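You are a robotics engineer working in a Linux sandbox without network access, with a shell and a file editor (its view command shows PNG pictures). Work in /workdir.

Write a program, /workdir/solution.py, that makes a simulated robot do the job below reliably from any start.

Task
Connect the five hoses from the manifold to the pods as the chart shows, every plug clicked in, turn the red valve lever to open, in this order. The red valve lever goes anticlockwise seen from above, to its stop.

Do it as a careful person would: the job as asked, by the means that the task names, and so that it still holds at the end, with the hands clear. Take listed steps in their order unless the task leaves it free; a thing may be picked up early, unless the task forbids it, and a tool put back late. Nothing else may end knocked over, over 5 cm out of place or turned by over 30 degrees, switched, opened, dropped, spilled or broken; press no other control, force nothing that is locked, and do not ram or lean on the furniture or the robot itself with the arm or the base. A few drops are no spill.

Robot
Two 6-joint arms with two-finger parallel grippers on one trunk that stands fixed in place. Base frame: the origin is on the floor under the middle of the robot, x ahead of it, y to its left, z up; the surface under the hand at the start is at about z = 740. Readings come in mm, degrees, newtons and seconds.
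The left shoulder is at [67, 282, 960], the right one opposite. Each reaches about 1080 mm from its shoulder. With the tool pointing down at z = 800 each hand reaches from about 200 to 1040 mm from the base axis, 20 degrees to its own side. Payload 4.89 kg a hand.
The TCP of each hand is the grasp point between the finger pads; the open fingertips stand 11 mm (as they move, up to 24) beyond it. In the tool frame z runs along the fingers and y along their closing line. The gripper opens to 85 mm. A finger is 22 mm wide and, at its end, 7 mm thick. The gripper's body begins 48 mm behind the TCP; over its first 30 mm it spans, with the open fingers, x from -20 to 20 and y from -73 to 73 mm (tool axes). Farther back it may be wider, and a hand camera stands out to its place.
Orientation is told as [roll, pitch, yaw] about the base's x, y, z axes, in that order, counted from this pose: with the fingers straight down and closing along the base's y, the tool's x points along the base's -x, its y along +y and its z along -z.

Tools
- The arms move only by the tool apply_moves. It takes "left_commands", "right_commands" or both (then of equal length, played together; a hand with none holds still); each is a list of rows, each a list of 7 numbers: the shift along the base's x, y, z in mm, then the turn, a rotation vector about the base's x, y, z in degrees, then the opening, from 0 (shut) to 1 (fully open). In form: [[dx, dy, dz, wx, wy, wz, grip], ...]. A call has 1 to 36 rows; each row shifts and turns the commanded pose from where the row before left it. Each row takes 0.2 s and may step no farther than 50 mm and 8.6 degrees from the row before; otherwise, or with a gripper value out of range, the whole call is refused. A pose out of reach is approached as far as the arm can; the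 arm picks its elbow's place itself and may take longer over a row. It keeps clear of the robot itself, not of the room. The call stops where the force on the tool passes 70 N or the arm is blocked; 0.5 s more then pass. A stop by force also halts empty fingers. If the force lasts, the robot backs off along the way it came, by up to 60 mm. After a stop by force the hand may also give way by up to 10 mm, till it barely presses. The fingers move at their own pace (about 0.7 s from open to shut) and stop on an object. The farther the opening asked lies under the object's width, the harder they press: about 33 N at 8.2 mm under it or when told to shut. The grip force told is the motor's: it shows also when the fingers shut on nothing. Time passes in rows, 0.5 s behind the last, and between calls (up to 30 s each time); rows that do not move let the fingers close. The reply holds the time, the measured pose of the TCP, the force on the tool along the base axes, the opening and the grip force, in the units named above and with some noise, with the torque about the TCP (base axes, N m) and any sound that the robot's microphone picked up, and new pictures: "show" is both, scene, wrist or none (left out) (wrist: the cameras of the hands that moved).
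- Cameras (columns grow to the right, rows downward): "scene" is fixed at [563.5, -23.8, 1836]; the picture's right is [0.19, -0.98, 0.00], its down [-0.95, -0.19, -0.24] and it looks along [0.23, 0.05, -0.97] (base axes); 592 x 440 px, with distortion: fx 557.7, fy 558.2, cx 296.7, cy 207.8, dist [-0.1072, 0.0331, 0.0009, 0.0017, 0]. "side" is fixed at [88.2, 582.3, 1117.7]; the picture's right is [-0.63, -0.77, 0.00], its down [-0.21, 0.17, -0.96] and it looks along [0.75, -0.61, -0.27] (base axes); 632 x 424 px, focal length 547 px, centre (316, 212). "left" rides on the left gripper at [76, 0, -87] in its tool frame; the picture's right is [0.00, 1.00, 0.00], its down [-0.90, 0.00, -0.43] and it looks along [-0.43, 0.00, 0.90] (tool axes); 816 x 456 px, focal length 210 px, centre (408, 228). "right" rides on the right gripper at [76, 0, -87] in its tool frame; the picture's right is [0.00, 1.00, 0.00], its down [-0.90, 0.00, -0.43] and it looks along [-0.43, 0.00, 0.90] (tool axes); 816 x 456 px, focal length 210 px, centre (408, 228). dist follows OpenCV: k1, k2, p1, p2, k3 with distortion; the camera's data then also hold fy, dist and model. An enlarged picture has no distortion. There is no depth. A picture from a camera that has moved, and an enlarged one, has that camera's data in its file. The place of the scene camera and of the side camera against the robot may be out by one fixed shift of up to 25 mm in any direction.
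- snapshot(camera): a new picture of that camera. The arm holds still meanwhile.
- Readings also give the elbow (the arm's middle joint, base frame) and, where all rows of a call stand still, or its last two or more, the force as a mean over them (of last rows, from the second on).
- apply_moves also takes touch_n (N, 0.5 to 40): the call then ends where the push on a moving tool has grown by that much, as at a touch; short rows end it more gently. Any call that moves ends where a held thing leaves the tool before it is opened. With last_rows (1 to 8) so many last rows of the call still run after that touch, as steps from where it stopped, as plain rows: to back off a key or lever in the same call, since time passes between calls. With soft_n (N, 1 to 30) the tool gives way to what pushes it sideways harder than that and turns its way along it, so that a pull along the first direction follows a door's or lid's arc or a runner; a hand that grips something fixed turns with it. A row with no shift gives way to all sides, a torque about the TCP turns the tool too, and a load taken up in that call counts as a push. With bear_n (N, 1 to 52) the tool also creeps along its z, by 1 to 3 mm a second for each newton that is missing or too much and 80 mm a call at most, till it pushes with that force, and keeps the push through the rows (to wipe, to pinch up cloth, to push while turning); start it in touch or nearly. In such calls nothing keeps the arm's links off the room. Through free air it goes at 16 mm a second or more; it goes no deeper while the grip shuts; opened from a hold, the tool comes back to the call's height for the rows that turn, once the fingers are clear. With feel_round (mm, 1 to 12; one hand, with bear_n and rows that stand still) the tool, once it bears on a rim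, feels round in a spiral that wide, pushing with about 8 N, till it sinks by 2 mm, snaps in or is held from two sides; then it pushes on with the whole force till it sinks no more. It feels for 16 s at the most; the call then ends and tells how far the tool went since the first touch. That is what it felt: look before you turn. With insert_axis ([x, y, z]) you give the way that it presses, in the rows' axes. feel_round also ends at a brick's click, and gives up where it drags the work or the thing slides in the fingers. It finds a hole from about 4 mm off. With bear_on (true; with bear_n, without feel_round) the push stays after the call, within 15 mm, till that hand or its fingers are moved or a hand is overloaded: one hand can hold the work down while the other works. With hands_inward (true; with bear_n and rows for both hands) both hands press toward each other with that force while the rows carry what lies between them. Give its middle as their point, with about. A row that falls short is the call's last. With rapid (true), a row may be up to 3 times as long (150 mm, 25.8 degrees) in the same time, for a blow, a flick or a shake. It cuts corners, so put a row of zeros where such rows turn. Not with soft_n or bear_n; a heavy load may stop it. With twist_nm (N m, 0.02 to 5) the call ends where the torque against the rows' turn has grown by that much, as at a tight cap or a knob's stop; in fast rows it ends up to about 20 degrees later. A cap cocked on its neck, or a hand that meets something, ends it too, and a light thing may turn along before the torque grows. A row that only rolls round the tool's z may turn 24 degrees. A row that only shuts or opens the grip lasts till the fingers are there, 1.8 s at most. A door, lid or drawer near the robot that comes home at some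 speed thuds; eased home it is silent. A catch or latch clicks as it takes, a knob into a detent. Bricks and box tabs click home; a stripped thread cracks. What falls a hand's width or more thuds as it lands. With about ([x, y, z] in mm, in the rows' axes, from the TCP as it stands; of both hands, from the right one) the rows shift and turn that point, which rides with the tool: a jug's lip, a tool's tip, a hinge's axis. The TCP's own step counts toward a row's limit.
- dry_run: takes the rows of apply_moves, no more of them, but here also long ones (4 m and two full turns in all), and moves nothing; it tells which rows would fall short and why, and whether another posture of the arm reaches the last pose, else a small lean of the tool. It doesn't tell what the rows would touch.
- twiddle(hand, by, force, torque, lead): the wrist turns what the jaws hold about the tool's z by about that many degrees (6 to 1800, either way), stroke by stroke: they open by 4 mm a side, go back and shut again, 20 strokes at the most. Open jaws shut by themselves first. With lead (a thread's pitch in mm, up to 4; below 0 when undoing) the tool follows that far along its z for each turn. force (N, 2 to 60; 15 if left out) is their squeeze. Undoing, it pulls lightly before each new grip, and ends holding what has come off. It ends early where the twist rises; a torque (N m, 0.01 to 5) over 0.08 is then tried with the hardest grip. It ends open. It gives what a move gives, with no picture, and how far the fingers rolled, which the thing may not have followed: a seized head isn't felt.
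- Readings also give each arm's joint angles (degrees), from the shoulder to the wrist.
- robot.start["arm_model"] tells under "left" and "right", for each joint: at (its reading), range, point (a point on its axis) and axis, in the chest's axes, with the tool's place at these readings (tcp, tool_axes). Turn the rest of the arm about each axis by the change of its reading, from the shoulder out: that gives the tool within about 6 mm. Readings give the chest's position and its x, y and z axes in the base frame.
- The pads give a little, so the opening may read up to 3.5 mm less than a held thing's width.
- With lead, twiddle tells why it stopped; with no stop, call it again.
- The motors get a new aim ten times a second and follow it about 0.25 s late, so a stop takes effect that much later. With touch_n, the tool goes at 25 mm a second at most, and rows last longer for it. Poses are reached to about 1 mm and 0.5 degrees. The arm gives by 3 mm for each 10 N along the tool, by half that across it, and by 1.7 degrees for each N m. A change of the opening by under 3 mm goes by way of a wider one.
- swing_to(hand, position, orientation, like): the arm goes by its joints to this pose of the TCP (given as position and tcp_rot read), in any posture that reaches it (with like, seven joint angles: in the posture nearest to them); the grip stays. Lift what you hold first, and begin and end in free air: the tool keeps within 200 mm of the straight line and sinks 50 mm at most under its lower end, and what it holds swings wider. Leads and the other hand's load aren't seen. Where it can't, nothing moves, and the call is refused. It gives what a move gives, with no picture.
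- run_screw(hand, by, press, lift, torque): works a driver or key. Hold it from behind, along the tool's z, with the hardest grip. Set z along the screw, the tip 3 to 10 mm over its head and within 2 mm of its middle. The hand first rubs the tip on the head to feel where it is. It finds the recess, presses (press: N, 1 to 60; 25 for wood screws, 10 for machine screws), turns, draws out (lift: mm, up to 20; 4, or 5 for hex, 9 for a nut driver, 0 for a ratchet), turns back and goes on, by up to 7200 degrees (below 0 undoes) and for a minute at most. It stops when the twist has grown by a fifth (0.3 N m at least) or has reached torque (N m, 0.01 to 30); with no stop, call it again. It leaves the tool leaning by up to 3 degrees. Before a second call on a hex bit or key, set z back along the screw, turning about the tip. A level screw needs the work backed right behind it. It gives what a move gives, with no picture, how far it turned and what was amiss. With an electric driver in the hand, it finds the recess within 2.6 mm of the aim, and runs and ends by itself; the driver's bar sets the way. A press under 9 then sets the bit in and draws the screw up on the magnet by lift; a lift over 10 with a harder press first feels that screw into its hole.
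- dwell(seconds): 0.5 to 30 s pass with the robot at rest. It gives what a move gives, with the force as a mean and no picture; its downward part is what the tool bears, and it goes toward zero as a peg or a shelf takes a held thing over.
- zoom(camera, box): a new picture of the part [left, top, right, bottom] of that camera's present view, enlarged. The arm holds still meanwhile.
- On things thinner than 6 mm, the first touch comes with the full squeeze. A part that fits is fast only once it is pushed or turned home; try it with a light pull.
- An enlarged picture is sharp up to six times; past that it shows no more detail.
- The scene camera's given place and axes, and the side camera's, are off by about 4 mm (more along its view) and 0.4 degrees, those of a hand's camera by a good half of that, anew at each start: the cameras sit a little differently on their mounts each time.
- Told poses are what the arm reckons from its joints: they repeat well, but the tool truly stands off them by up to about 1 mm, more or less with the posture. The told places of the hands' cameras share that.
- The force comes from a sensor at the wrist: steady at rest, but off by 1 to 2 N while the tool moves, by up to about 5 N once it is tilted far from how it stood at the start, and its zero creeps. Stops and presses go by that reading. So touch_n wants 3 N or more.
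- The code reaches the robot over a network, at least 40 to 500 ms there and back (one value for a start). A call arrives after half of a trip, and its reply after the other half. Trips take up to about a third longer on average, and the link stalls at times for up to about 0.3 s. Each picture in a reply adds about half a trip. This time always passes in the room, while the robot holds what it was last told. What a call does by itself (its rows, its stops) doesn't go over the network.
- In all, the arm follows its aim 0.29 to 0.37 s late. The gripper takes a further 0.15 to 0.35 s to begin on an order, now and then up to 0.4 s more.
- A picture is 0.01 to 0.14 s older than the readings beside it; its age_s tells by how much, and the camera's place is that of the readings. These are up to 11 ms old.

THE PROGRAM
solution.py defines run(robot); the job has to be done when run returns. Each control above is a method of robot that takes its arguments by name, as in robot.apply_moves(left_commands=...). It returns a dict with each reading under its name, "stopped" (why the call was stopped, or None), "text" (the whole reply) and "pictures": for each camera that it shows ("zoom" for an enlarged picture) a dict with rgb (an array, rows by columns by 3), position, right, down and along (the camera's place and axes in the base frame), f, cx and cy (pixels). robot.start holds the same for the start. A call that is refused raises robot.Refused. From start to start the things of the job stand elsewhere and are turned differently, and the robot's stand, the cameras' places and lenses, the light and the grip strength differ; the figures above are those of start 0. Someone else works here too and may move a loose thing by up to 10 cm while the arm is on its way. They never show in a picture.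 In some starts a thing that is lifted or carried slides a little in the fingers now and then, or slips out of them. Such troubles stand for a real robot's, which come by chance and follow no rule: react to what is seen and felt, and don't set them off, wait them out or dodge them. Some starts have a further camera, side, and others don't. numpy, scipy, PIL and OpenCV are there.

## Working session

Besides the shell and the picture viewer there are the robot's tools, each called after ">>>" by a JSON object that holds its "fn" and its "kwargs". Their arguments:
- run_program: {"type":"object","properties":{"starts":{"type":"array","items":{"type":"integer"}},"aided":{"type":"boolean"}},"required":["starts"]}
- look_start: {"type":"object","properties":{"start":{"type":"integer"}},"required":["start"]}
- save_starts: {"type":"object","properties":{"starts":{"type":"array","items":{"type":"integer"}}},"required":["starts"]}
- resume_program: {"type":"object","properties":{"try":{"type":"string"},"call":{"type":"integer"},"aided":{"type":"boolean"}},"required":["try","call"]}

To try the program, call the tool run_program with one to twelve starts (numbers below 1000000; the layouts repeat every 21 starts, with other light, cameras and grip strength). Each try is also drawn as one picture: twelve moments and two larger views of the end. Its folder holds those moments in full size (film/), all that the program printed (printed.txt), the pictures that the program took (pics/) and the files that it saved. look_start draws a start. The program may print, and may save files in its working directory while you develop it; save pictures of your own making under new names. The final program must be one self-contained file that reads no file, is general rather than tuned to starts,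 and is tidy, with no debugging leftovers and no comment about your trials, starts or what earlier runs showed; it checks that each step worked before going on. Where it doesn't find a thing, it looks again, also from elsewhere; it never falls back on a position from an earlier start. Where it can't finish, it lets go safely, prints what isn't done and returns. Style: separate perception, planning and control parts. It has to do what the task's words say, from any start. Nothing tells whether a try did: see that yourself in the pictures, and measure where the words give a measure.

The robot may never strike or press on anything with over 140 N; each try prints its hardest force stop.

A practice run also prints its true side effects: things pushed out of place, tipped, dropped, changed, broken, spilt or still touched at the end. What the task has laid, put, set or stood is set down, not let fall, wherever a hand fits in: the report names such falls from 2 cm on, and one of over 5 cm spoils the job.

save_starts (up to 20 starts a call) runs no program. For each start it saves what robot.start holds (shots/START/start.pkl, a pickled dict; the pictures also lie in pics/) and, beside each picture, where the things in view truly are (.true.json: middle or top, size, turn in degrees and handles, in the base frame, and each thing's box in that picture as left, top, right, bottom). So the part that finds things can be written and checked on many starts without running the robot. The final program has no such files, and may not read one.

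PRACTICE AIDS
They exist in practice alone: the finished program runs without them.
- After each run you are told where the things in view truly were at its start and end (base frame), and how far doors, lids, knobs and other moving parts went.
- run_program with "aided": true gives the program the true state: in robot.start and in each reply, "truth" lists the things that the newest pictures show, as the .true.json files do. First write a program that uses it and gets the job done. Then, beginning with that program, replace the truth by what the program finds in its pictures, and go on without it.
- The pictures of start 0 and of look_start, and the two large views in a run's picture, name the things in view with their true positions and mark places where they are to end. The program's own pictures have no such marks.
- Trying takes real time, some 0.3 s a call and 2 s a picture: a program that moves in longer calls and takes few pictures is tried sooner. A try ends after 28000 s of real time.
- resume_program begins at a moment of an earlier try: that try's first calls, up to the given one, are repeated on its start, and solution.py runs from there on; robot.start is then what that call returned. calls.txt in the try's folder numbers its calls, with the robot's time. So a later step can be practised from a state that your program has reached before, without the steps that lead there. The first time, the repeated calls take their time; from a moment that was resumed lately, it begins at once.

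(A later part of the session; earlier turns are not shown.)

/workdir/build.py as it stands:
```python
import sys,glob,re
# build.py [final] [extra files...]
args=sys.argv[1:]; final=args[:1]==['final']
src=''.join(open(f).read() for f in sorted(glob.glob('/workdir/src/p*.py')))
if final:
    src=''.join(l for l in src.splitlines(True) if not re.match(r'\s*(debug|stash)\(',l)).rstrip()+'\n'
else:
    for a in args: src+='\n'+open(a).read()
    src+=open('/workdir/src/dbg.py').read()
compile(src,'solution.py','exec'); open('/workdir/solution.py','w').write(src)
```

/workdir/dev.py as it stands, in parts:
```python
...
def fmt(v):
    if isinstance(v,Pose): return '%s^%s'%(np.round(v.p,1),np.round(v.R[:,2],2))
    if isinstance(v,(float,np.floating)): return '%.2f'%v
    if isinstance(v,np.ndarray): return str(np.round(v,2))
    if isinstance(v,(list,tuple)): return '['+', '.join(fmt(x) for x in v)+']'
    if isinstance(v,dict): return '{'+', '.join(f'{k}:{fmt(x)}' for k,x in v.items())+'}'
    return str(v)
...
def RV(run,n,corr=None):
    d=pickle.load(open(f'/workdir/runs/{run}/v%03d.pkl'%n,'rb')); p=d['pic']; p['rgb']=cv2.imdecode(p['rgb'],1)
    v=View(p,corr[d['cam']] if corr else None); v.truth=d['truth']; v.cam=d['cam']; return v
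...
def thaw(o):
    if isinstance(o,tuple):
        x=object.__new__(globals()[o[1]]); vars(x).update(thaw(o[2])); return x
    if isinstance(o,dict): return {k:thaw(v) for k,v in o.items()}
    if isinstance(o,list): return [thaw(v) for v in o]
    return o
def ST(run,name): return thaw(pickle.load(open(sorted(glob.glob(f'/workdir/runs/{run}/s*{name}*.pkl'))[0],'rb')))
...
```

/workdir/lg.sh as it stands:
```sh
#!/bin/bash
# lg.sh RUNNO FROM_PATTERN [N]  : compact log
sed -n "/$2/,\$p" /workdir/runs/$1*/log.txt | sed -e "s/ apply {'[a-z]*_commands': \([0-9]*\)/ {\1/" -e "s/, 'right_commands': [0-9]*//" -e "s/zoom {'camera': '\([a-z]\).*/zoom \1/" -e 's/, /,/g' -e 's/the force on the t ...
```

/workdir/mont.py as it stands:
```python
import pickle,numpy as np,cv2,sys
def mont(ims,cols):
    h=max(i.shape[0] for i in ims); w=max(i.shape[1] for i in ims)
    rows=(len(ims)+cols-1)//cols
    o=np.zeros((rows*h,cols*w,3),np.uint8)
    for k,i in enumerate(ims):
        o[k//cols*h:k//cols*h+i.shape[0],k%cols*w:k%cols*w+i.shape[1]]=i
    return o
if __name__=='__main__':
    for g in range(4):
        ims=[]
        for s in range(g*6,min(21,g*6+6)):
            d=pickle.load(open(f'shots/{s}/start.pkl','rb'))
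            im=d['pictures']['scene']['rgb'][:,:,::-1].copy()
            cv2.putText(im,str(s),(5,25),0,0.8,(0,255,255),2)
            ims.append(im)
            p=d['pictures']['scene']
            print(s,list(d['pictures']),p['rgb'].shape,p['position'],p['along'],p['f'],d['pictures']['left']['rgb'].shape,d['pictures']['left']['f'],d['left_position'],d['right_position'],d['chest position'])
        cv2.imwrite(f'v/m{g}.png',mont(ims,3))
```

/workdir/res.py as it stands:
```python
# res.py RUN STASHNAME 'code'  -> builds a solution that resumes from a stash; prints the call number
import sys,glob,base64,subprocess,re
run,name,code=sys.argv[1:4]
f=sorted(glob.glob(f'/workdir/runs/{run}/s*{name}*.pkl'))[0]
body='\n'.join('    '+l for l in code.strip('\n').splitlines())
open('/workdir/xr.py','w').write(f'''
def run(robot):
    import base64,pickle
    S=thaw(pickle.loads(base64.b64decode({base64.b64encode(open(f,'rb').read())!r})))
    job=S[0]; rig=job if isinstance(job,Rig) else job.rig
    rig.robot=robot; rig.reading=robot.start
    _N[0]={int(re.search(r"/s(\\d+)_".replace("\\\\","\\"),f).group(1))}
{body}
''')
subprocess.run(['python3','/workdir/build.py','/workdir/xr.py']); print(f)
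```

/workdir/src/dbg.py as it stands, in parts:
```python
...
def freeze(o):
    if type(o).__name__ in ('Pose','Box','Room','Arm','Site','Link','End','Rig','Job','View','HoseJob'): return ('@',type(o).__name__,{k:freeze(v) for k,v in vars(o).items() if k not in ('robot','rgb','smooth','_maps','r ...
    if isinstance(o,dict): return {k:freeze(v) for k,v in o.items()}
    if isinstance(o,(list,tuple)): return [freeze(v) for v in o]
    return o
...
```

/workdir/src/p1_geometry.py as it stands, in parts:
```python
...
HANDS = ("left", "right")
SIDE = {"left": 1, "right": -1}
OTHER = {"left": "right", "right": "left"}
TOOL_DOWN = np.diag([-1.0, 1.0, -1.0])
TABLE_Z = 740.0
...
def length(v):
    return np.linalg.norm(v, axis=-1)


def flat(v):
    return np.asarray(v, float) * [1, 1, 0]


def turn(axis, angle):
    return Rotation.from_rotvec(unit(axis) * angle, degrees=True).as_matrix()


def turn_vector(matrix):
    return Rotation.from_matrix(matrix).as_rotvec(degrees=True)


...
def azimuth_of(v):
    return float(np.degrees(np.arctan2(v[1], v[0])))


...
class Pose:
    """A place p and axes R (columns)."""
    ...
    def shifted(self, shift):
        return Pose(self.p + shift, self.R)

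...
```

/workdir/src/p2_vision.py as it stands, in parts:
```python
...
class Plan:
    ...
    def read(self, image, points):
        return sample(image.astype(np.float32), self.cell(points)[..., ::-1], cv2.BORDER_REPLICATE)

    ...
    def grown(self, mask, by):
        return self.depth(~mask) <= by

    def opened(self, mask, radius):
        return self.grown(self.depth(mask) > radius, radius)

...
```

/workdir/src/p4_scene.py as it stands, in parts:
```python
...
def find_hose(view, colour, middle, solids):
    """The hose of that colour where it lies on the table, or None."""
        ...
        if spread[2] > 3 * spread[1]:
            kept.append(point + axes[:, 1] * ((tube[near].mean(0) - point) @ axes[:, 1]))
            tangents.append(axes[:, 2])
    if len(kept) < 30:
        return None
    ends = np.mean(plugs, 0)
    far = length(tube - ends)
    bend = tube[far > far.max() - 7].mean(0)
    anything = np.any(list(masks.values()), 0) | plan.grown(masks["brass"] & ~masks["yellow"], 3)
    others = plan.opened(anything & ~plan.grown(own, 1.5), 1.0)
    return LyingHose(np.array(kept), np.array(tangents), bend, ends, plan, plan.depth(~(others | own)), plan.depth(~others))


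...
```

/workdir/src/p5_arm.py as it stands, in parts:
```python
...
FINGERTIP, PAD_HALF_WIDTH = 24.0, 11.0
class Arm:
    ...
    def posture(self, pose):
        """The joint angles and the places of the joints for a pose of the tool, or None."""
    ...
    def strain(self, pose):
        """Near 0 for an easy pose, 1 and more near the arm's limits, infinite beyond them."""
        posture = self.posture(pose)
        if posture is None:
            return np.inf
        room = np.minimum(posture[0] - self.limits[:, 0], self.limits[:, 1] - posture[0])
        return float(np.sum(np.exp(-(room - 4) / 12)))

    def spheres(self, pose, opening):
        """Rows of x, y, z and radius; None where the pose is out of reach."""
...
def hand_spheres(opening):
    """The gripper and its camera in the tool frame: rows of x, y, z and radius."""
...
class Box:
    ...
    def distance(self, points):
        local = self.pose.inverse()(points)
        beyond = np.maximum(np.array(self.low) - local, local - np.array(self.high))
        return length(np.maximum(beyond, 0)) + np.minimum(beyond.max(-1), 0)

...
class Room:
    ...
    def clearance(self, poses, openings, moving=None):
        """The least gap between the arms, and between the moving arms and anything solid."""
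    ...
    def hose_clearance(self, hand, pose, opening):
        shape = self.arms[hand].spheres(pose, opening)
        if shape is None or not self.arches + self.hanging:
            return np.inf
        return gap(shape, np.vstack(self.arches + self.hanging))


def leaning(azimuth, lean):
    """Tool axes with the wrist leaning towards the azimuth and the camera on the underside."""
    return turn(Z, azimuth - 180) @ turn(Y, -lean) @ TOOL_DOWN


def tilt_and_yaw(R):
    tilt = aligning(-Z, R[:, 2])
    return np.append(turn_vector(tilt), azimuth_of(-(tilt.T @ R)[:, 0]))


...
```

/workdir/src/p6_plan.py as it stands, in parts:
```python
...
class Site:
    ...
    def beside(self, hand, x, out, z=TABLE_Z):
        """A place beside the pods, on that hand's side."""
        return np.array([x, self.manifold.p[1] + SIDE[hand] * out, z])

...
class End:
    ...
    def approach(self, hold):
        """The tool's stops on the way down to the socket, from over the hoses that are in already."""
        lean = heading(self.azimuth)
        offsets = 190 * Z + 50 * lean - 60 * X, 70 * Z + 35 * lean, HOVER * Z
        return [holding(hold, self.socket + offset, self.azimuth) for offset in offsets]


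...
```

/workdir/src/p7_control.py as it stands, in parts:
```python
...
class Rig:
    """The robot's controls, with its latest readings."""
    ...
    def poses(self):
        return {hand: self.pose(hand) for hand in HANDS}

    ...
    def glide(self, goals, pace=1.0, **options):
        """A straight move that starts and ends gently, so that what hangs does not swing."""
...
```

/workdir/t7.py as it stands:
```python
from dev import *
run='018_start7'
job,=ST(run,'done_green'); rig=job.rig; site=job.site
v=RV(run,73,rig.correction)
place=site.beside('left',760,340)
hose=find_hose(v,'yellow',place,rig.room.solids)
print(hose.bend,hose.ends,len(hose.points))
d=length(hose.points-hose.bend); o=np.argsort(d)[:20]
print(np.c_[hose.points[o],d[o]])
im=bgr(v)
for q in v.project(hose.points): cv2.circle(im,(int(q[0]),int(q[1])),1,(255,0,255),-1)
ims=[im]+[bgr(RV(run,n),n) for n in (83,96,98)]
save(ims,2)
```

View /workdir/v/s.png

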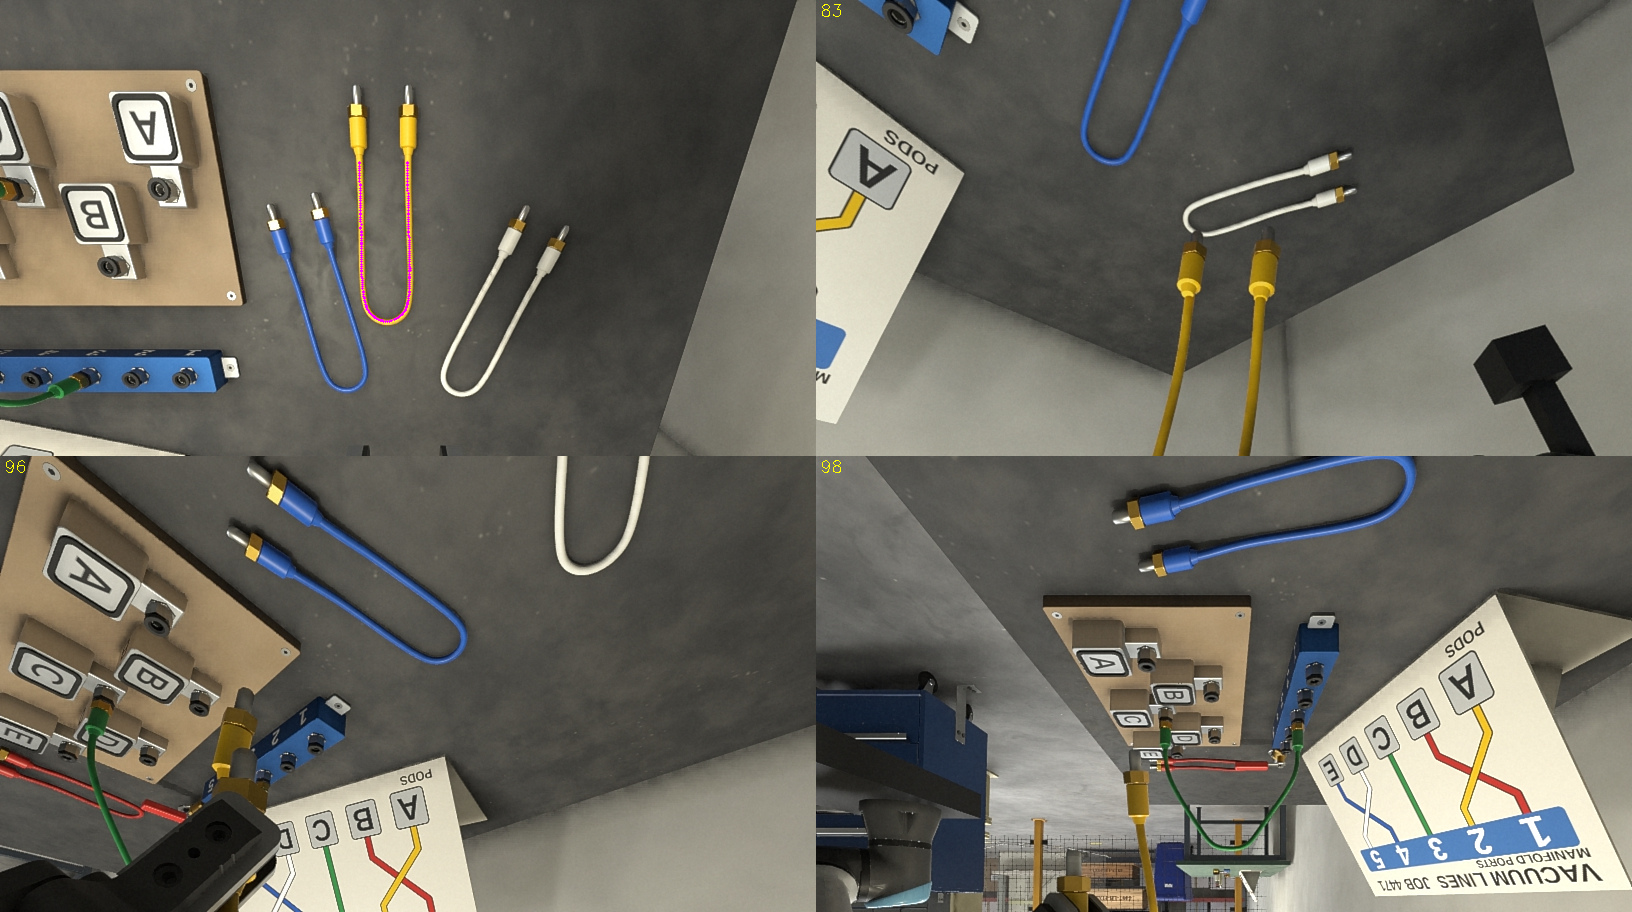

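```bash
cd /workdir && cat >> t7.py <<'EOF'
room=rig.room;hand='left'
for i in o[:1].tolist()+np.argsort(d)[20:80:8].tolist():
    for flip in (0,180):
        pose = Pose([*hose.points[i, :2], TABLE_Z + FINGERTIP], leaning(azimuth_of(hose.tangents[i]) + flip, 0))
        sh=room.arms[hand].spheres(pose.shifted(4*Z),24)
        print(hose.points[i],round(tilt_and_yaw(pose.R)[3]),[round(room.clearance({hand: pose.shifted(h*Z)}, {hand: 24}),1) for h in (4,40,90)],round(room.hose_clearance(hand,pose,24)),room.arms[hand].strain(pose.shifted(200*Z)), None if sh is None else np.round([np.min(b.distance(sh[:,:3])-sh[:,3]) for b in room.solids]))
EOF
python3 t7.py | tail -18
```

```text
 [846.06 305.81 744.    11.33]
 [845.35 328.85 744.    12.48]
 [845.   329.36 744.    13.06]
 [844.85 303.92 744.    13.47]
 [844.25 303.25 744.    14.29]]
[849.06 317.69 744.  ] -86 [4.5, 40.5, 90.5] 254 0.04896497678990397 [133. 172. 163. 175. 215. 291. 340. 411. 172. 223. 294. 344. 417. 391. 445. 207.]
[849.06 317.69 744.  ] 94 [4.5, 40.5, 90.5] 214 0.049204027495169556 [112. 115. 133. 167. 169. 249. 279. 358. 147. 165. 242. 282. 357. 327. 380. 207.]
[844.1  330.53 744.  ] -51 [4.5, 40.5, 90.5] 266 0.04159945236156233 [128. 173. 169. 167. 204. 280. 329. 402. 162. 212. 282. 338. 407. 395. 444. 238.]
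[844.1  330.53 744.  ] 129 [4.5, 40.5, 90.5] 242 0.06363684356419859 [128. 137. 149. 167. 204. 280. 320. 402. 162. 205. 282. 320. 398. 355. 410. 193.]
[841.05 299.76 744.  ] 41 [4.5, 40.5, 90.5] 225 0.04250941425073755 [ 99. 123. 124. 124. 159. 227. 278. 346. 118. 167. 229. 287. 351. 351. 393. 195.]
[841.05 299.76 744.  ] -139 [4.5, 40.5, 90.5] 238 0.11900691674736806 [ 99. 123. 124. 180. 190. 276. 306. 388. 164. 187. 269. 308. 386. 351. 407. 195.]
[836.91 336.57 744.  ] -28 [4.5, 40.5, 90.5] 272 0.03523432418033477 [125. 165. 165. 166. 199. 277. 324. 398. 159. 206. 278. 332. 402. 388. 438. 250.]
[836.91 336.57 744.  ] 152 [4.5, 40.5, 90.5] 272 0.18445846589647708 [125. 165. 165. 166. 199. 277. 324. 398. 159. 206. 278. 332. 402. 386. 438. 198.]
[831.28 338.79 744.  ] -16 [4.5, 40.5, 90.5] 274 0.03129695099402165 [124. 162. 164. 167. 198. 277. 323. 397. 159. 204. 277. 331. 401. 386. 436. 249.]
[831.28 338.79 744.  ] 164 [4.5, 40.5, 90.5] 274 0.435694408929997 [124. 162. 164. 167. 198. 277. 323. 397. 159. 204. 277. 331. 401. 386. 436. 208.]
[825.23 340.07 744.  ] -9 [4.5, 40.5, 90.5] 276 0.02774689017341743 [125. 163. 165. 167. 198. 277. 323. 397. 159. 204. 277. 331. 401. 386. 436. 251.]
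[825.23 340.07 744.  ] 171 [4.5, 40.5, 90.5] 276 0.7273614393142829 [125. 163. 165. 167. 198. 277. 323. 397. 159. 204. 277. 331. 401. 386. 436. 218.]
[819.26 292.81 744.  ] 4 [4.5, 40.5, 90.5] 230 0.027978332570314554 [ 82. 119. 124. 136. 155. 236. 277. 353. 122. 158. 233. 284. 355. 338. 389. 229.]Traceback (most recent call last):
  File "/workdir/t7.py", line 19, in <module>
    print(hose.points[i],round(tilt_and_yaw(pose.R)[3]),[round(room.clearance({hand: pose.shifted(h*Z)}, {hand: 24}),1) for h in (4,40,90)],round(room.hose_clearance(hand,pose,24)),room.arms[hand].strain(pose.shifted(200*Z)), None if sh is None else np.round([np.min(b.distance(sh[:,:3])-sh[:,3]) for b in room.solids]))
                                                                                                                                            ~~~~~^^^^^^^^^^^^^^^^^^^^^^^^^^^^^^^^^^^
OverflowError: cannot convert float infinity to integer
```

```bash
cd /workdir && cat > t7.py <<'EOF'
from dev import *
run='018_start7'
job,=ST(run,'done_green'); rig=job.rig; site=job.site
v=RV(run,73,rig.correction)
place=site.beside('left',760,340)
hose=find_hose(v,'yellow',place,rig.room.solids)
d=length(hose.points-hose.bend); o=np.argsort(d)[:100:5]
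frames = np.stack([hose.tangents, np.cross(Z, hose.tangents)], 1)
def least(image, across):
    spots = np.array(list(itertools.product(np.linspace(-11, 11, 7), across)))
    return hose.plan.read(image, hose.points[:, None] + spots @ frames).min(1)
for opening in (24,17):
    fingers = np.outer((-1, 1), opening / 2 + np.array([0, 3.5, 7])).ravel()
    print(np.c_[d,least(hose.free, fingers),least(hose.free_of_others, np.linspace(*fingers[[2, 5]], 11))][o].T)
EOF
python3 t7.py
```

```text
[[ 0.93  4.63  7.65 11.33 14.46 16.95 20.32 22.66 26.06 28.23 31.14 33.66 38.   41.14 44.95 48.15 49.48 53.44 56.76 60.08]
 [ 0.99  1.18  1.27  1.33  1.57  1.85  1.47  1.58  1.84  0.    3.1   0.    0.    0.    0.    4.95  4.9   0.    5.64  0.  ]
 [ 0.    0.    0.05  0.    0.01  0.02  0.    0.15  0.11  0.    0.    0.    0.    0.    0.    0.56  0.65  0.    1.4   0.  ]]
[[ 0.93  4.63  7.65 11.33 14.46 16.95 20.32 22.66 26.06 28.23 31.14 33.66 38.   41.14 44.95 48.15 49.48 53.44 56.76 60.08]
 [ 0.    0.3   0.01  0.37  0.4   0.42  0.04  0.23  0.    0.77  0.32  0.54  0.74  0.87  0.56  1.45  1.44  0.    2.25  0.  ]
 [ 0.06  0.    0.    0.    0.    0.01  0.    0.    0.    0.18  0.    0.    0.    0.    0.    0.    0.    0.    0.59  0.  ]]
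```

```bash
cd /workdir && python3 - <<'EOF'
import re
def sub(f,a,b):
    s=open(f).read(); assert s.count(a)==1,(f,a,s.count(a)); open(f,'w').write(s.replace(a,b))
sub('src/p4_scene.py','''plan.grown(masks["brass"] & ~masks["yellow"], 3)''','''plan.grown(plan.opened(masks["brass"], 4.5), 3)''')
EOF
cat > ed.py <<'EOF'
def sub(f,a,b):
    f='/workdir/src/'+[x for x in __import__('os').listdir('/workdir/src') if x.startswith(f)][0]
    s=open(f).read(); assert s.count(a)==1,(f,a,s.count(a)); open(f,'w').write(s.replace(a,b))
def between(f,a,b,new):
    """replace from the start of a up to (not including) b"""
    f='/workdir/src/'+[x for x in __import__('os').listdir('/workdir/src') if x.startswith(f)][0]
    s=open(f).read(); assert s.count(a)==1,(f,a,s.count(a)); i=s.index(a); j=len(s) if b is None else s.index(b,i+1)
    open(f,'w').write(s[:i]+new+s[j:])
EOF
python3 t7.py; python3 res.py 018_start7 done_green '
site=job.site
links=[Link("yellow",1,5),Link("blue",3,9),Link("red",0,6),Link("white",4,8)]
for link in links: HoseJob(rig,site,link).connect()
open_valve(rig,site)
park(rig,*HANDS)
'; python3 -c "
from dev import *
print([vars(l) for l in ST('018_start7','known')[2]])"
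```

```text
[[ 0.93  4.63  7.65 11.33 14.46 16.95 20.32 22.66 26.06 28.23 31.14 33.66 38.   41.14 44.95 48.15 49.48 53.44 56.76 60.08]
 [ 3.7   3.86  4.19  2.45  4.43  4.41  4.32  4.44  4.74  0.    6.26  0.    0.    0.    0.    8.16  8.51  0.    8.55  0.  ]
 [20.08 26.5  27.79  2.45 29.83 30.77 32.34 33.62 35.64  0.   38.73  0.    0.    0.    0.   37.74 37.38  0.   36.07  0.  ]]
[[ 0.93  4.63  7.65 11.33 14.46 16.95 20.32 22.66 26.06 28.23 31.14 33.66 38.   41.14 44.95 48.15 49.48 53.44 56.76 60.08]
 [ 1.29  1.48  1.83  1.52  1.74  1.93  1.86  1.94  2.26  0.88  3.02  0.54  0.74  0.87  0.56  4.82  5.02  0.    5.04  0.  ]
 [20.6  26.6  28.21  4.73 31.28 32.61 34.63 36.18 38.53  0.88 41.9   0.54  0.45  0.38  0.   41.11 40.79  0.   39.56  0.  ]]
/workdir/runs/018_start7/s071_done_green.pkl
[{'colour': 'red', 'port': 0, 'inlet': 6}, {'colour': 'yellow', 'port': 1, 'inlet': 5}, {'colour': 'green', 'port': 2, 'inlet': 7}, {'colour': 'blue', 'port': 3, 'inlet': 9}, {'colour': 'white', 'port': 4, 'inlet': 8}]
```

>>> {"fn": "resume_program", "kwargs": {"try": "018_start7", "call": 71, "aided": true}}

```text
start 7: the program crashed; ended at 225 s after 37 calls; force stops 0; side effects: vl yellow hose a is still touched; vl yellow hose b is still touched; picture: runs/019_start7/film.png
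truly, at the start (base frame, mm): red hose middle [782.0, -290.0, 744.0]; red hose plug middle [684.0, -249.0, 747.0], turned -100.0 degrees; red hose plug middle [675.0, -292.0, 747.0], turned -101.0 degrees; yellow hose middle [776.0, 317.0, 744.0]; yellow hose plug middle [671.0, 339.0, 747.0], turned -90.0 degrees; yellow hose plug middle [671.0, 295.0, 747.0], turned -90.0 degrees; green hose middle [797.0, -365.0, 744.0]; green hose plug middle [691.0, -345.0, 747.0], turned -88.0 degrees; green hose plug middle [694.0, -389.0, 747.0], turned -89.0 degrees; blue hose middle [856.0, 257.0, 744.0]; blue hose plug middle [749.0, 256.0, 747.0], turned -78.0 degrees; blue hose plug middle [759.0, 213.0, 747.0], turned -78.0 degrees; white hose middle [863.0, 422.0, 744.0]; white hose plug middle [776.0, 483.0, 747.0], turned -113.0 degrees; white hose plug middle [759.0, 443.0, 747.0], turned -113.0 degrees; red valve lever middle [856.0, -170.0, 785.0], turned to 0.0 degrees (shut 0.0, open 90.0)
truly, at the end (base frame, mm): red hose middle [783.0, -289.0, 744.0]; red hose plug middle [684.0, -249.0, 747.0], turned -100.0 degrees; red hose plug middle [676.0, -292.0, 747.0], turned -100.0 degrees; yellow hose middle [775.0, 320.0, 1079.0]; yellow hose plug middle [842.0, 318.0, 961.0], turned -175.0 degrees; yellow hose plug middle [680.0, 326.0, 1005.0], turned 177.0 degrees; green hose middle [813.0, 3.0, 891.0]; green hose plug middle [728.0, 0.0, 793.0], turned 1.0 degrees; green hose plug middle [900.0, 0.0, 795.0], turned 0.0 degrees; blue hose middle [857.0, 257.0, 744.0]; blue hose plug middle [751.0, 255.0, 747.0], turned -77.0 degrees; blue hose plug middle [759.0, 213.0, 747.0], turned -78.0 degrees; white hose middle [863.0, 422.0, 744.0]; white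 hose plug middle [776.0, 483.0, 747.0], turned -113.0 degrees; white hose plug middle [759.0, 443.0, 747.0], turned -113.0 degrees; red valve lever middle [856.0, -170.0, 785.0], turned to 0.0 degrees (shut 0.0, open 90.0)
truly, parts that move: red valve lever turns from 0 (shut) to 90 (open) degrees: 0 at the start, 0 to 0 on the way, 0 at the end
real 74 s cpu 7 s
Traceback (most recent call last):
  File "solution.py", line 1692, in run
    try: _run(_Proxy(robot))
         ~~~~^^^^^^^^^^^^^^^
  File "solution.py", line 1644, in run
    for link in links: HoseJob(rig,site,link).connect()
                       ~~~~~~~~~~~~~~~~~~~~~~~~~~~~~~^^
  File "solution.py", line 1596, in connect
    self.carry()
    ~~~~~~~~~~^^
  File "solution.py", line 1540, in carry
    raise Trouble("a hand met something on the way to the sockets")
<run_path>.Trouble: a hand met something on the way to the sockets
```

```bash
cd /workdir && ./lg.sh 019 '^72' 80 260
```

```text
72 t158.1 {19} L [835.5,338.0,1063.8] [0.1,0.1,0.1] F[0.7,0.3,-0.2] w24.1/0.1 | R [834.1,-342.7,1065.1] [0.2,-0.1,-0.1] F[-0.2,0.3,0.2] w24.4/0.1 
73 zoom l
  # pick pose=[849.1 317.7 764. ]^[ 0.  0. -1.] bend=[848.72 317.15 744.  ] ends=[682.07 316.84 744.  ] opening=24
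74 t163.8 {20} L [849.3,317.7,808.3] [-0.3,0.0,-87.3] F[0.0,-0.1,0.1] w24.1/0.0 
75 zoom l
76 t165.5 {4} L [848.7,317.4,781.7] [0.2,0.1,-86.9] F[0.3,0.0,0.5] w24.1/0.1 
77 t167.8 {7,'touch_n': 4} L [848.8,317.5,763.2] [0.1,0.1,-86.9] F[0.0,-0.1,0.6] w24.1/0.0 stopped in row 7 (left hand): touch
78 t168.7 {1} L [848.8,317.7,764.3] [0.2,0.1,-86.9] F[-0.3,0.0,-0.5] w24.1/0.0 
79 t170.3 {2} L [848.8,317.7,764.3] [0.2,0.1,-86.9] F[-0.2,0.1,-0.4] w5.5/30.6 
80 t173.7 {13} L [809.5,317.6,984.7] [0.2,0.1,-86.9] F[0.1,0.5,-0.9] w5.5/30.9 
  # share_out cost=1.08 ends={left:[[899.75  51.07 787.13],90],right:[[728.75 126.41 784.95],-180]}
  # offerings costs=[0.44,0.29,0.89,0.53,0.64,0.60,1.12,0.84]
81 t179.5 {19} L [729.7,299.4,1120.2] [77.8,-2.7,-124.3] F[2.2,0.2,-1.6] w5.5/30.7 
  == picked_yellow
82 t184.9 {23} R [703.9,238.5,1102.2] [-0.1,-44.7,45.1] F[0.8,-0.5,-1.5] w36.3/0.0 
83 zoom r
84 t188.4 {13} R [760.3,174.8,1075.7] [0.0,-62.2,94.9] F[0.7,-0.3,-1.1] w36.3/0.1 
85 zoom r
  # spot_plugs near=[748.92 285.54 933.97] plugs=[[[794.7 308.4 930.9]^[-0.1  -0.06  0.99],0.92],[[732.3 231.7 931.6]^[0.05 0.08 1.  ],0.84]]
86 t191.9 {10} R [723.3,202.4,1022.6] [1.3,-30.6,69.3] F[0.4,-0.3,-0.7] w36.3/0.0 
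  # close_in azimuth=-110.00 twist=-4.59
87 zoom r
  # measure_plug support=0.66 pose=[732.1 235.3 925.2]^[-0.02  0.09  1.  ] guess=[732.3 231.7 931.6]^[0.05 0.08 1.  ]
88 t193.7 {3} R [717.6,207.2,1014.5] [-3.2,-31.3,71.7] F[0.3,0.3,-0.9] w36.3/0.0 
89 zoom r
  # measure_plug support=0.64 pose=[732.4 234.9 925.2]^[-0.02  0.1   1.  ] guess=[732.1 235.3 925.2]^[-0.02  0.09  1.  ]
90 t195.8 {5} R [727.3,229.7,973.3] [-3.5,-30.9,71.9] F[1.0,0.0,-0.8] w36.3/0.1 
91 t197.5 {2} R [728.3,229.9,973.5] [-3.5,-30.9,71.9] F[0.0,-0.1,-1.2] w14.4/30.8 
92 zoom r
  # measure_held support=0.73 hold=[19.7 -0.  46. ]^[-0.6  0.  -0.8]
93 t199.3 {2} L [729.7,299.5,1120.2] [77.8,-2.7,-124.8] F[1.5,0.5,-1.2] w30.3/0.0 
94 t201.2 {6} L [673.6,339.1,1135.2] [77.9,-2.7,-124.7] F[1.8,0.1,-1.4] w30.3/0.1 
95 t206.6 {22,'left_commands': 22} L [785.6,405.6,1042.0] [-13.0,-30.1,-47.8] F[0.9,1.2,-0.3] w30.3/0.1 | R [716.9,307.0,1038.8] [-0.2,-36.7,30.2] F[0.0,-0.1,-1.8] w14.4/31.1 
96 t209.3 {10} L [784.1,435.8,1045.2] [-0.4,-62.2,-79.9] F[1.3,1.6,-0.1] w36.3/0.1 
97 zoom l
98 t212.6 {11} L [797.3,335.5,1082.6] [0.0,-28.0,-55.1] F[1.1,1.3,-1.0] w36.3/0.1 
99 zoom l
  # spot_plugs near=[804.46 328.01 902.74] plugs=[[[797.6 315.8 874.5]^[0.14 0.1  0.98],0.98],[[787.2 329.3 897.1]^[ 0.41 -0.11  0.9 ],0.50]]
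100 t215.3 {6} L [726.8,406.0,1082.6] [0.0,-28.0,-55.0] F[0.9,0.6,-0.5] w36.3/0.0 
101 t217.6 {8} L [797.6,360.3,957.6] [-12.4,-37.9,-62.6] F[1.1,1.7,0.0] w36.3/0.1 
  # close_in azimuth=110.00 twist=48.62
102 zoom l
  # measure_plug support=0.65 pose=[792.9 328.9 884.7]^[0.18 0.12 0.98] guess=[797.6 315.8 874.5]^[0.14 0.1  0.98]
103 t219.5 {4} L [794.5,375.8,967.5] [-15.7,-38.1,-60.5] F[0.7,1.5,-0.5] w36.3/0.0 
104 zoom l
  # measure_plug support=0.66 pose=[792.7 329.6 885.1]^[0.18 0.13 0.98] guess=[792.9 328.9 884.7]^[0.18 0.12 0.98]
105 t221.7 {5} L [798.3,345.4,931.5] [-15.6,-38.1,-60.5] F[0.8,1.9,0.1] w36.3/0.1 
106 t223.2 {2} L [798.3,345.5,931.4] [-15.8,-38.6,-60.4] F[0.7,1.6,-0.2] w14.4/30.7 
107 zoom l
  # measure_held support=0.73 hold=[19.7  0.2 46.7]^[-0.59 -0.   -0.81]
  == both_yellow
108 t225.1 {8} L [843.1,331.1,987.8] [-6.0,-37.6,-78.3] F[0.8,1.9,0.0] w14.4/30.5 | R [672.0,323.7,1029.2] [0.2,-35.5,12.2] F[0.2,0.4,-0.8] w14.4/31.3 left hand out of reach,approached as far as the arm can: row 6 (row 6: the arm would meet the other arm; shor
```

```bash
cd /workdir && tail -1 runs/019*/log.txt | cut -c200-; grep -n "^108\|^ *108" runs/019*/calls.txt | cut -c1-600; tail -1 runs/019*/calls.txt | cut -c1-900; cat > t7.py <<'EOF'
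from dev import *
run='019_start7'
job,=ST(run,'both_yellow'); rig=job.rig; site=job.site; room=rig.room
def P(p,e): return Pose(p,Rotation.from_euler('xyz',e,degrees=True).as_matrix()@TOOL_DOWN)
op={'left':14,'right':14}
now={'left':P([843.1,331.1,987.8],[-6.0,-37.6,-78.3]),'right':P([672.0,323.7,1029.2],[0.2,-35.5,12.2])}
st={'left':P([798.3,345.5,931.4],[-15.8,-38.6,-60.4]),'right':P([716.9,307.0,1038.8],[-0.2,-36.7,30.2])}
print(room.clearance(now,op),room.clearance(st,op))
a,b=(room.arms[h].spheres(now[h],14) for h in HANDS)
G=length(a[:,None,:3]-b[:,:3])-a[:,None,3]-b[:,3]; i,j=np.unravel_index(G.argmin(),G.shape); print(i,j,len(hand_spheres(14)),a[i],b[j])
for h in HANDS: print(room.arms[h].posture(now[h]))
stops=job.approach()
away = flat(np.mean([st[hand].p - stops[0][hand].p for hand in HANDS], 0))
g={h:stops[0][h].shifted(away) for h in HANDS}
print([ (round(s,2),round(room.clearance({h:between(st[h],g[h],s) for h in HANDS},op))) for s in np.linspace(0,1,11)], fmt(g))
EOF
python3 t7.py
```

```text
.4/31.3 left hand out of reach, approached as far as the arm can: row 6 (row 6: the arm would meet the other arm; short by 10.0 mm and 2.0 degrees) ; right hand out of reach, approached as far as the arm can: row 6 (row 6: the arm would meet the other arm; short by 6.
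108:108 225.1 s apply_moves
108 225.1 s apply_moves
39.9657642667583 36.3307910819029
31 35 30 [ 370.53  360.79 1274.12   68.  ] [ 534.79  293.17 1226.27   68.  ]
(array([-14.32,  42.35,  59.28,  92.11,  53.03, -97.85]), array([[  93.12,  290.  ,  960.  ],
       [ 370.53,  360.79, 1274.12],
       [ 337.41,  490.59, 1274.12],
       [ 709.41,  585.52, 1195.12],
       [ 742.53,  455.72, 1195.12],
       [ 838.09,  480.1 , 1178.59]]))
(array([ 47.36,  60.04,  29.44, 119.83, 109.36,  29.79]), array([[ -38.58, -329.42,  960.  ],
       [ 210.85,  -58.58, 1172.2 ],
       [ 309.43, -149.36, 1172.2 ],
       [ 574.94,  138.94, 1175.76],
       [ 476.36,  229.73, 1175.76],
       [ 534.79,  293.17, 1226.27]]))
[(np.float64(0.0), 36), (np.float64(0.1), 35), (np.float64(0.2), 39), (np.float64(0.3), 47), (np.float64(0.4), 58), (np.float64(0.5), 56), (np.float64(0.6), 39), (np.float64(0.7), 21), (np.float64(0.8), 3), (np.float64(0.9), -16), (np.float64(1.0), -36)] {left:[ 873.9  319.4 1026.5]^[-0.   -0.59 -0.81], right:[ 641.3  333.1 1023.6]^[ 0.6  0.  -0.8]}
```

```bash
cd /workdir && cat > x_dry.py <<'EOF'
def run(robot):
    import pickle
    rig=Rig(robot); rng=np.random.default_rng(1); out=[]
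    op=dict.fromkeys(HANDS,30.0)
    rig.grip=dict(op)
    rig.glide({h:Pose([700,SIDE[h]*300,1050],leaning(SIDE[h]*140,30)) for h in HANDS})
    now=rig.poses()
    while len(out)<260:
        c=np.array([rng.uniform(650,900),rng.uniform(-420,420),rng.uniform(850,1100)])
        g={h:Pose(c+rng.normal(0,(50,40,50))+SIDE[h]*20*Y,leaning(SIDE[h]*rng.uniform(70,220),rng.uniform(10,75))@turn(Z,rng.choice([0,0,0,90,-90]))) for h in HANDS}
        cl=[rig.room.clearance({h:between(now[h],g[h],s) for h in HANDS},op) for s in np.linspace(0,1,9)]
        if not np.isfinite(cl).all() or not -40<cl[-1]<45: continue
        shares=np.r_[np.linspace(0,.6,10)[:-1],np.linspace(.6,1,28)]
        rows={}
        for h in HANDS:
            way=[between(now[h],g[h],s) for s in shares]
            rows[h+'_commands']=[[*map(float,np.append(b.p - a.p, turn_vector(b.R @ a.R.T))),30/85] for a, b in zip(way, way[1:])]
        rep=robot._r.dry_run(**rows)
        out.append((freeze(now),freeze(g),rep['text'],[k for k in rep]))
        pickle.dump((freeze(rig.room),out),open('dry.pkl','wb'))
EOF
python3 build.py x_dry.py
```

```text
(no output)
```

>>> {"fn": "run_program", "kwargs": {"starts": [7], "aided": true}}

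```text
start 7: the program ran to its end; ended at 52 s after 261 calls; force stops 0; side effects: none; picture: runs/020_start7/film.png
truly, at the start (base frame, mm): red hose middle [782.0, -290.0, 744.0]; red hose plug middle [684.0, -249.0, 747.0], turned -100.0 degrees; red hose plug middle [675.0, -292.0, 747.0], turned -101.0 degrees; yellow hose middle [776.0, 317.0, 744.0]; yellow hose plug middle [671.0, 339.0, 747.0], turned -90.0 degrees; yellow hose plug middle [671.0, 295.0, 747.0], turned -90.0 degrees; green hose middle [797.0, -365.0, 744.0]; green hose plug middle [691.0, -345.0, 747.0], turned -88.0 degrees; green hose plug middle [694.0, -389.0, 747.0], turned -89.0 degrees; blue hose middle [856.0, 257.0, 744.0]; blue hose plug middle [749.0, 256.0, 747.0], turned -78.0 degrees; blue hose plug middle [759.0, 213.0, 747.0], turned -78.0 degrees; white hose middle [863.0, 422.0, 744.0]; white hose plug middle [776.0, 483.0, 747.0], turned -113.0 degrees; white hose plug middle [759.0, 443.0, 747.0], turned -113.0 degrees; red valve lever middle [856.0, -170.0, 785.0], turned to 0.0 degrees (shut 0.0, open 90.0)
truly, at the end (base frame, mm): red hose middle [782.0, -290.0, 744.0]; red hose plug middle [684.0, -249.0, 747.0], turned -100.0 degrees; red hose plug middle [675.0, -292.0, 747.0], turned -101.0 degrees; yellow hose middle [776.0, 317.0, 744.0]; yellow hose plug middle [671.0, 339.0, 747.0], turned -90.0 degrees; yellow hose plug middle [671.0, 295.0, 747.0], turned -90.0 degrees; green hose middle [797.0, -365.0, 744.0]; green hose plug middle [691.0, -345.0, 747.0], turned -88.0 degrees; green hose plug middle [694.0, -389.0, 747.0], turned -89.0 degrees; blue hose middle [856.0, 257.0, 744.0]; blue hose plug middle [749.0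, 256.0, 747.0], turned -78.0 degrees; blue hose plug middle [759.0, 213.0, 747.0], turned -78.0 degrees; white hose middle [863.0, 422.0, 744.0]; white hose plug middle [776.0, 483.0, 747.0], turned -113.0 degrees; white hose plug middle [759.0, 443.0, 747.0], turned -113.0 degrees; red valve lever middle [856.0, -170.0, 785.0], turned to 0.0 degrees (shut 0.0, open 90.0)
truly, parts that move: red valve lever turns from 0 (shut) to 90 (open) degrees: 0 at the start, 0 to 0 on the way, 0 at the end
real 100 s cpu 25 s
```

```bash
cd /workdir && cat > t8.py <<'EOF'
from dev import *
import re,collections
room,out=pickle.load(open('runs/020_start7/dry.pkl','rb')); room=thaw(room)
print(out[0][3]); 
for o in out[:3]: print(o[2][:500]); print('--')
print(collections.Counter(m for o in out for m in set(re.findall(r'row \d+: ([a-zA-Z \']+)',o[2]))))
EOF
python3 t8.py
```

```text
['stopped', 'text', 'every row is in reach', 'truth', 'pictures']
every row is in reach
--
every row is in reach
--
every row is in reach
--
Counter({'the arm would meet the other arm': 8, 'joint ': 3, "the arm would meet the robot's body": 1})
```

```bash
cd /workdir && cat > t8.py <<'EOF'
from dev import *
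import re,collections
room,out=pickle.load(open('runs/020_start7/dry.pkl','rb')); room=thaw(room)
shares=np.r_[np.linspace(0,.6,10)[:-1],np.linspace(.6,1,28)]
names=['f']*24+['body']*4+['cam']*2+['sh','elbI','elb','kneeO','knee','wrist']+['up']*5+['e']+['fore']*6+['k','w']
def worst(p):
    a,b=(room.arms[h].spheres(p[h],30) for h in HANDS)
    G=length(a[:,None,:3]-b[:,:3])-a[:,None,3]-b[:,3]; i,j=np.unravel_index(G.argmin(),G.shape); return round(G.min()),tuple(sorted((names[i],names[j])))
ok=collections.defaultdict(list)
for now,g,text,_ in out:
    now,g=thaw(now),thaw(g)
    W=[worst({h:between(now[h],g[h],s) for h in HANDS}) for s in shares]
    m=re.search(r'row (\d+): (the arm|joint)',text)
    if m:
        r=int(m.group(1)); print(r,W[r-1],W[r],text[:230].replace('\n',' | '))
    else: w=min(W); ok[w[1]].append(w[0])
print({k:sorted(v)[:4] for k,v in ok.items()})
EOF
python3 t8.py
```

```text
34 (-33, ('knee', 'wrist')) (-32, ('knee', 'wrist')) left hand would fall short: row 34, 35 (row 34: the arm would meet the other arm; short by 7.0 mm and 0.0 degrees; another posture of the arm reaches the last pose)
19 (-14, ('f', 'wrist')) (-25, ('f', 'wrist')) left hand would fall short: row 19 (row 19: the arm would meet the other arm; short by 5.0 mm and 0.0 degrees; another posture of the arm reaches the last pose)
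35 (-22, ('f', 'f')) (-21, ('f', 'f')) left hand would fall short: row 35 (row 35: the arm would meet the other arm; short by 4.0 mm and 0.0 degrees; another posture of the arm reaches the last pose)Traceback (most recent call last):
  File "/workdir/t8.py", line 12, in <module>
    W=[worst({h:between(now[h],g[h],s) for h in HANDS}) for s in shares]
       ~~~~~^^^^^^^^^^^^^^^^^^^^^^^^^^^^^^^^^^^^^^^^^^^
  File "/workdir/t8.py", line 8, in worst
    G=length(a[:,None,:3]-b[:,:3])-a[:,None,3]-b[:,3]; i,j=np.unravel_index(G.argmin(),G.shape); return round(G.min()),tuple(sorted((names[i],names[j])))
                          ~^^^^^^
TypeError: 'NoneType' object is not subscriptable
```

```bash
cd /workdir && sed -i 's/    G=length(a\[:,None/    if a is None or b is None: return 999,("x","x")\n    G=length(a[:,None/' t8.py && python3 t8.py
```

```text
34 (-33, ('knee', 'wrist')) (-32, ('knee', 'wrist')) left hand would fall short: row 34, 35 (row 34: the arm would meet the other arm; short by 7.0 mm and 0.0 degrees; another posture of the arm reaches the last pose)
19 (-14, ('f', 'wrist')) (-25, ('f', 'wrist')) left hand would fall short: row 19 (row 19: the arm would meet the other arm; short by 5.0 mm and 0.0 degrees; another posture of the arm reaches the last pose)
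35 (-22, ('f', 'f')) (-21, ('f', 'f')) left hand would fall short: row 35 (row 35: the arm would meet the other arm; short by 4.0 mm and 0.0 degrees; another posture of the arm reaches the last pose)
31 (999, ('x', 'x')) (999, ('x', 'x')) right hand would fall short: row 31, 32, 33, 34, 35, 36 (row 31: joint 6 at its end (1 is at the shoulder); short by 5.0 mm and 3.0 degrees; another posture of the arm reaches the last pose)
20 (-31, ('cam', 'wrist')) (-32, ('cam', 'wrist')) left hand would fall short: row 20, 21, 22, 24 (row 20: the arm would meet the other arm; short by 3.0 mm and 1.0 degrees; another posture of the arm reaches the last pose)
36 (-20, ('f', 'knee')) (-29, ('f', 'knee')) right hand would fall short: row 36 (row 36: the arm would meet the other arm; short by 4.0 mm and 0.0 degrees; another posture of the arm reaches the last pose)
36 (-17, ('f', 'knee')) (-26, ('body', 'knee')) left hand would fall short: row 36 (row 36: the arm would meet the other arm; short by 7.0 mm and 1.0 degrees; no clear posture reaches the last pose from here; it does with the tool turned by [-11.0, -4.0, -28.0] degrees about th
36 (-9, ('cam', 'w')) (-17, ('cam', 'w')) right hand would fall short: row 36 (row 36: the arm would meet the other arm; short by 3.0 mm and 1.0 degrees; another posture of the arm reaches the last pose)
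31 (999, ('x', 'x')) (999, ('x', 'x')) right hand would fall short: row 31, 32, 33, 34, 35, 36 (row 31: joint 6 at its end (1 is at the shoulder); short by 9.0 mm and 4.0 degrees; another posture of the arm reaches the last pose)
30 (999, ('x', 'x')) (999, ('x', 'x')) right hand would fall short: row 30, 31, 32, 33, 34, 35, 36 (row 30: joint 6 at its end (1 is at the shoulder); short by 5.0 mm and 2.0 degrees; another posture of the arm reaches the last pose)
35 (-19, ('f', 'f')) (-24, ('body', 'f')) left hand would fall short: row 35 (row 35: the arm would meet the other arm; short by 3.0 mm and 1.0 degrees; another posture of the arm reaches the last pose)
36 (25, ('f', 'f')) (29, ('f', 'f')) left hand would fall short: row 36 (row 36: the arm would meet the robot's body; short by 7.0 mm and 1.0 degrees; no clear posture reaches the last pose from here; it does with the tool turned by [-4.0, -3.0, -14.0] degrees about 
{('body', 'f'): [-31, -31, -29, -25], ('f', 'wrist'): [-15, 14, 20, 30], ('f', 'f'): [-35, -32, -31, -30], ('cam', 'f'): [-22, -21, -20, -16], ('body', 'cam'): [-26, -25, -21, -17], ('cam', 'wrist'): [-49, -39, -25, -22], ('knee', 'wrist'): [-90, -63, -39, -29], ('wrist', 'wrist'): [-30, -25, 24, 25], ('body', 'wrist'): [-13, 19], ('body', 'body'): [-14], ('cam', 'cam'): [-32, 10], ('f', 'knee'): [-23, -4, 22], ('body', 'knee'): [-14]}
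```

```bash
cd /workdir && python3 - <<'EOF'
s=open('x_dry.py').read()
s=s.replace("len(out)<260","len(out)<120")
s=s.replace("""        cl=[rig""","""        sd=rng.choice(HANDS); c[1]=SIDE[sd]*rng.uniform(150,450)
        g={sd:Pose(c+rng.normal(0,30,3)+(80,SIDE[sd]*40,0),leaning(SIDE[sd]*rng.uniform(70,150),rng.uniform(20,75))),OTHER[sd]:Pose(c+rng.normal(0,30,3)-(80,0,0),leaning(-SIDE[sd]*rng.uniform(130,210),rng.uniform(20,60)))}
        if not -10<rig.room.clearance(g,op)<45 or rig.room.clearance(g,dict.fromkeys(HANDS,31))!=rig.room.clearance(g,op): continue
        cl=[rig""")
open('x_dry.py','w').write(s)
EOF
python3 build.py x_dry.py; sed -i 's/020_start7/021_start7/; s/text\[:230\]/text[:5]+text[text.index("("):][8:45]/' t8.py
```

```text
(no output)
```

>>> {"fn": "run_program", "kwargs": {"starts": [7], "aided": true}}

```text
start 7: the program ran to its end; ended at 24 s after 121 calls; force stops 0; side effects: none; picture: runs/021_start7/film.png
truly, at the start (base frame, mm): red hose middle [782.0, -290.0, 744.0]; red hose plug middle [684.0, -249.0, 747.0], turned -100.0 degrees; red hose plug middle [675.0, -292.0, 747.0], turned -101.0 degrees; yellow hose middle [776.0, 317.0, 744.0]; yellow hose plug middle [671.0, 339.0, 747.0], turned -90.0 degrees; yellow hose plug middle [671.0, 295.0, 747.0], turned -90.0 degrees; green hose middle [797.0, -365.0, 744.0]; green hose plug middle [691.0, -345.0, 747.0], turned -88.0 degrees; green hose plug middle [694.0, -389.0, 747.0], turned -89.0 degrees; blue hose middle [856.0, 257.0, 744.0]; blue hose plug middle [749.0, 256.0, 747.0], turned -78.0 degrees; blue hose plug middle [759.0, 213.0, 747.0], turned -78.0 degrees; white hose middle [863.0, 422.0, 744.0]; white hose plug middle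 [776.0, 483.0, 747.0], turned -113.0 degrees; white hose plug middle [759.0, 443.0, 747.0], turned -113.0 degrees; red valve lever middle [856.0, -170.0, 785.0], turned to 0.0 degrees (shut 0.0, open 90.0)
truly, at the end (base frame, mm): red hose middle [782.0, -290.0, 744.0]; red hose plug middle [684.0, -249.0, 747.0], turned -100.0 degrees; red hose plug middle [675.0, -292.0, 747.0], turned -101.0 degrees; yellow hose middle [776.0, 317.0, 744.0]; yellow hose plug middle [671.0, 339.0, 747.0], turned -90.0 degrees; yellow hose plug middle [671.0, 295.0, 747.0], turned -90.0 degrees; green hose middle [797.0, -365.0, 744.0]; green hose plug middle [691.0, -345.0, 747.0], turned -88.0 degrees; green hose plug middle [694.0, -389.0, 747.0], turned -89.0 degrees; blue hose middle [856.0, 257.0, 744.0]; blue hose plug middle [749.0, 256.0, 747.0], turned -78.0 degrees; blue hose plug middle [759.0, 213.0, 747.0], turned -78.0 degrees; white hose middle [863.0, 422.0, 744.0]; white hose plug middle [776.0, 483.0, 747.0], turned -113.0 degrees; white hose plug middle [759.0, 443.0, 747.0], turned -113.0 degrees; red valve lever middle [856.0, -170.0, 785.0], turned to 0.0 degrees (shut 0.0, open 90.0)
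truly, parts that move: red valve lever turns from 0 (shut) to 90 (open) degrees: 0 at the start, 0 to 0 on the way, 0 at the end
real 39 s cpu 10 s
```

```bash
cd /workdir && python3 t8.py | tail -50
```

```text
34 (39, ('elbI', 'wrist')) (29, ('elbI', 'wrist')) left  the arm would meet the other arm; sh
36 (32, ('elbI', 'wrist')) (22, ('elbI', 'wrist')) left  the arm would meet the other arm; sh
36 (10, ('elbI', 'wrist')) (2, ('elbI', 'wrist')) left  the arm would meet the other arm; sh
34 (14, ('body', 'knee')) (11, ('body', 'knee')) left  the arm would meet the other arm; sh
34 (36, ('elbI', 'wrist')) (26, ('elbI', 'wrist')) right the arm would meet the other arm; sh
36 (32, ('elbI', 'wrist')) (21, ('elbI', 'wrist')) left  the arm would meet the other arm; sh
36 (13, ('elbI', 'wrist')) (3, ('elbI', 'wrist')) right the arm would meet the other arm; sh
35 (33, ('up', 'wrist')) (23, ('up', 'wrist')) left  the arm would meet the other arm; sh
36 (29, ('elbI', 'wrist')) (19, ('elbI', 'wrist')) right the arm would meet the other arm; sh
35 (25, ('elbI', 'wrist')) (18, ('elbI', 'wrist')) left  the arm would meet the other arm; sh
36 (22, ('elbI', 'wrist')) (11, ('elbI', 'wrist')) left  the arm would meet the other arm; sh
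{('up', 'wrist'): [1, 11, 11, 18], ('knee', 'wrist'): [3, 6, 9, 10], ('elbI', 'wrist'): [2, 4, 10, 12], ('body', 'knee'): [-1, 1, 8, 10], ('f', 'f'): [22, 41, 48, 59], ('f', 'knee'): [41, 52, 59, 103], ('fore', 'wrist'): [8, 32], ('wrist', 'wrist'): [43], ('knee', 'up'): [30, 47], ('cam', 'knee'): [32], ('elbI', 'knee'): [16, 19, 34]}
```

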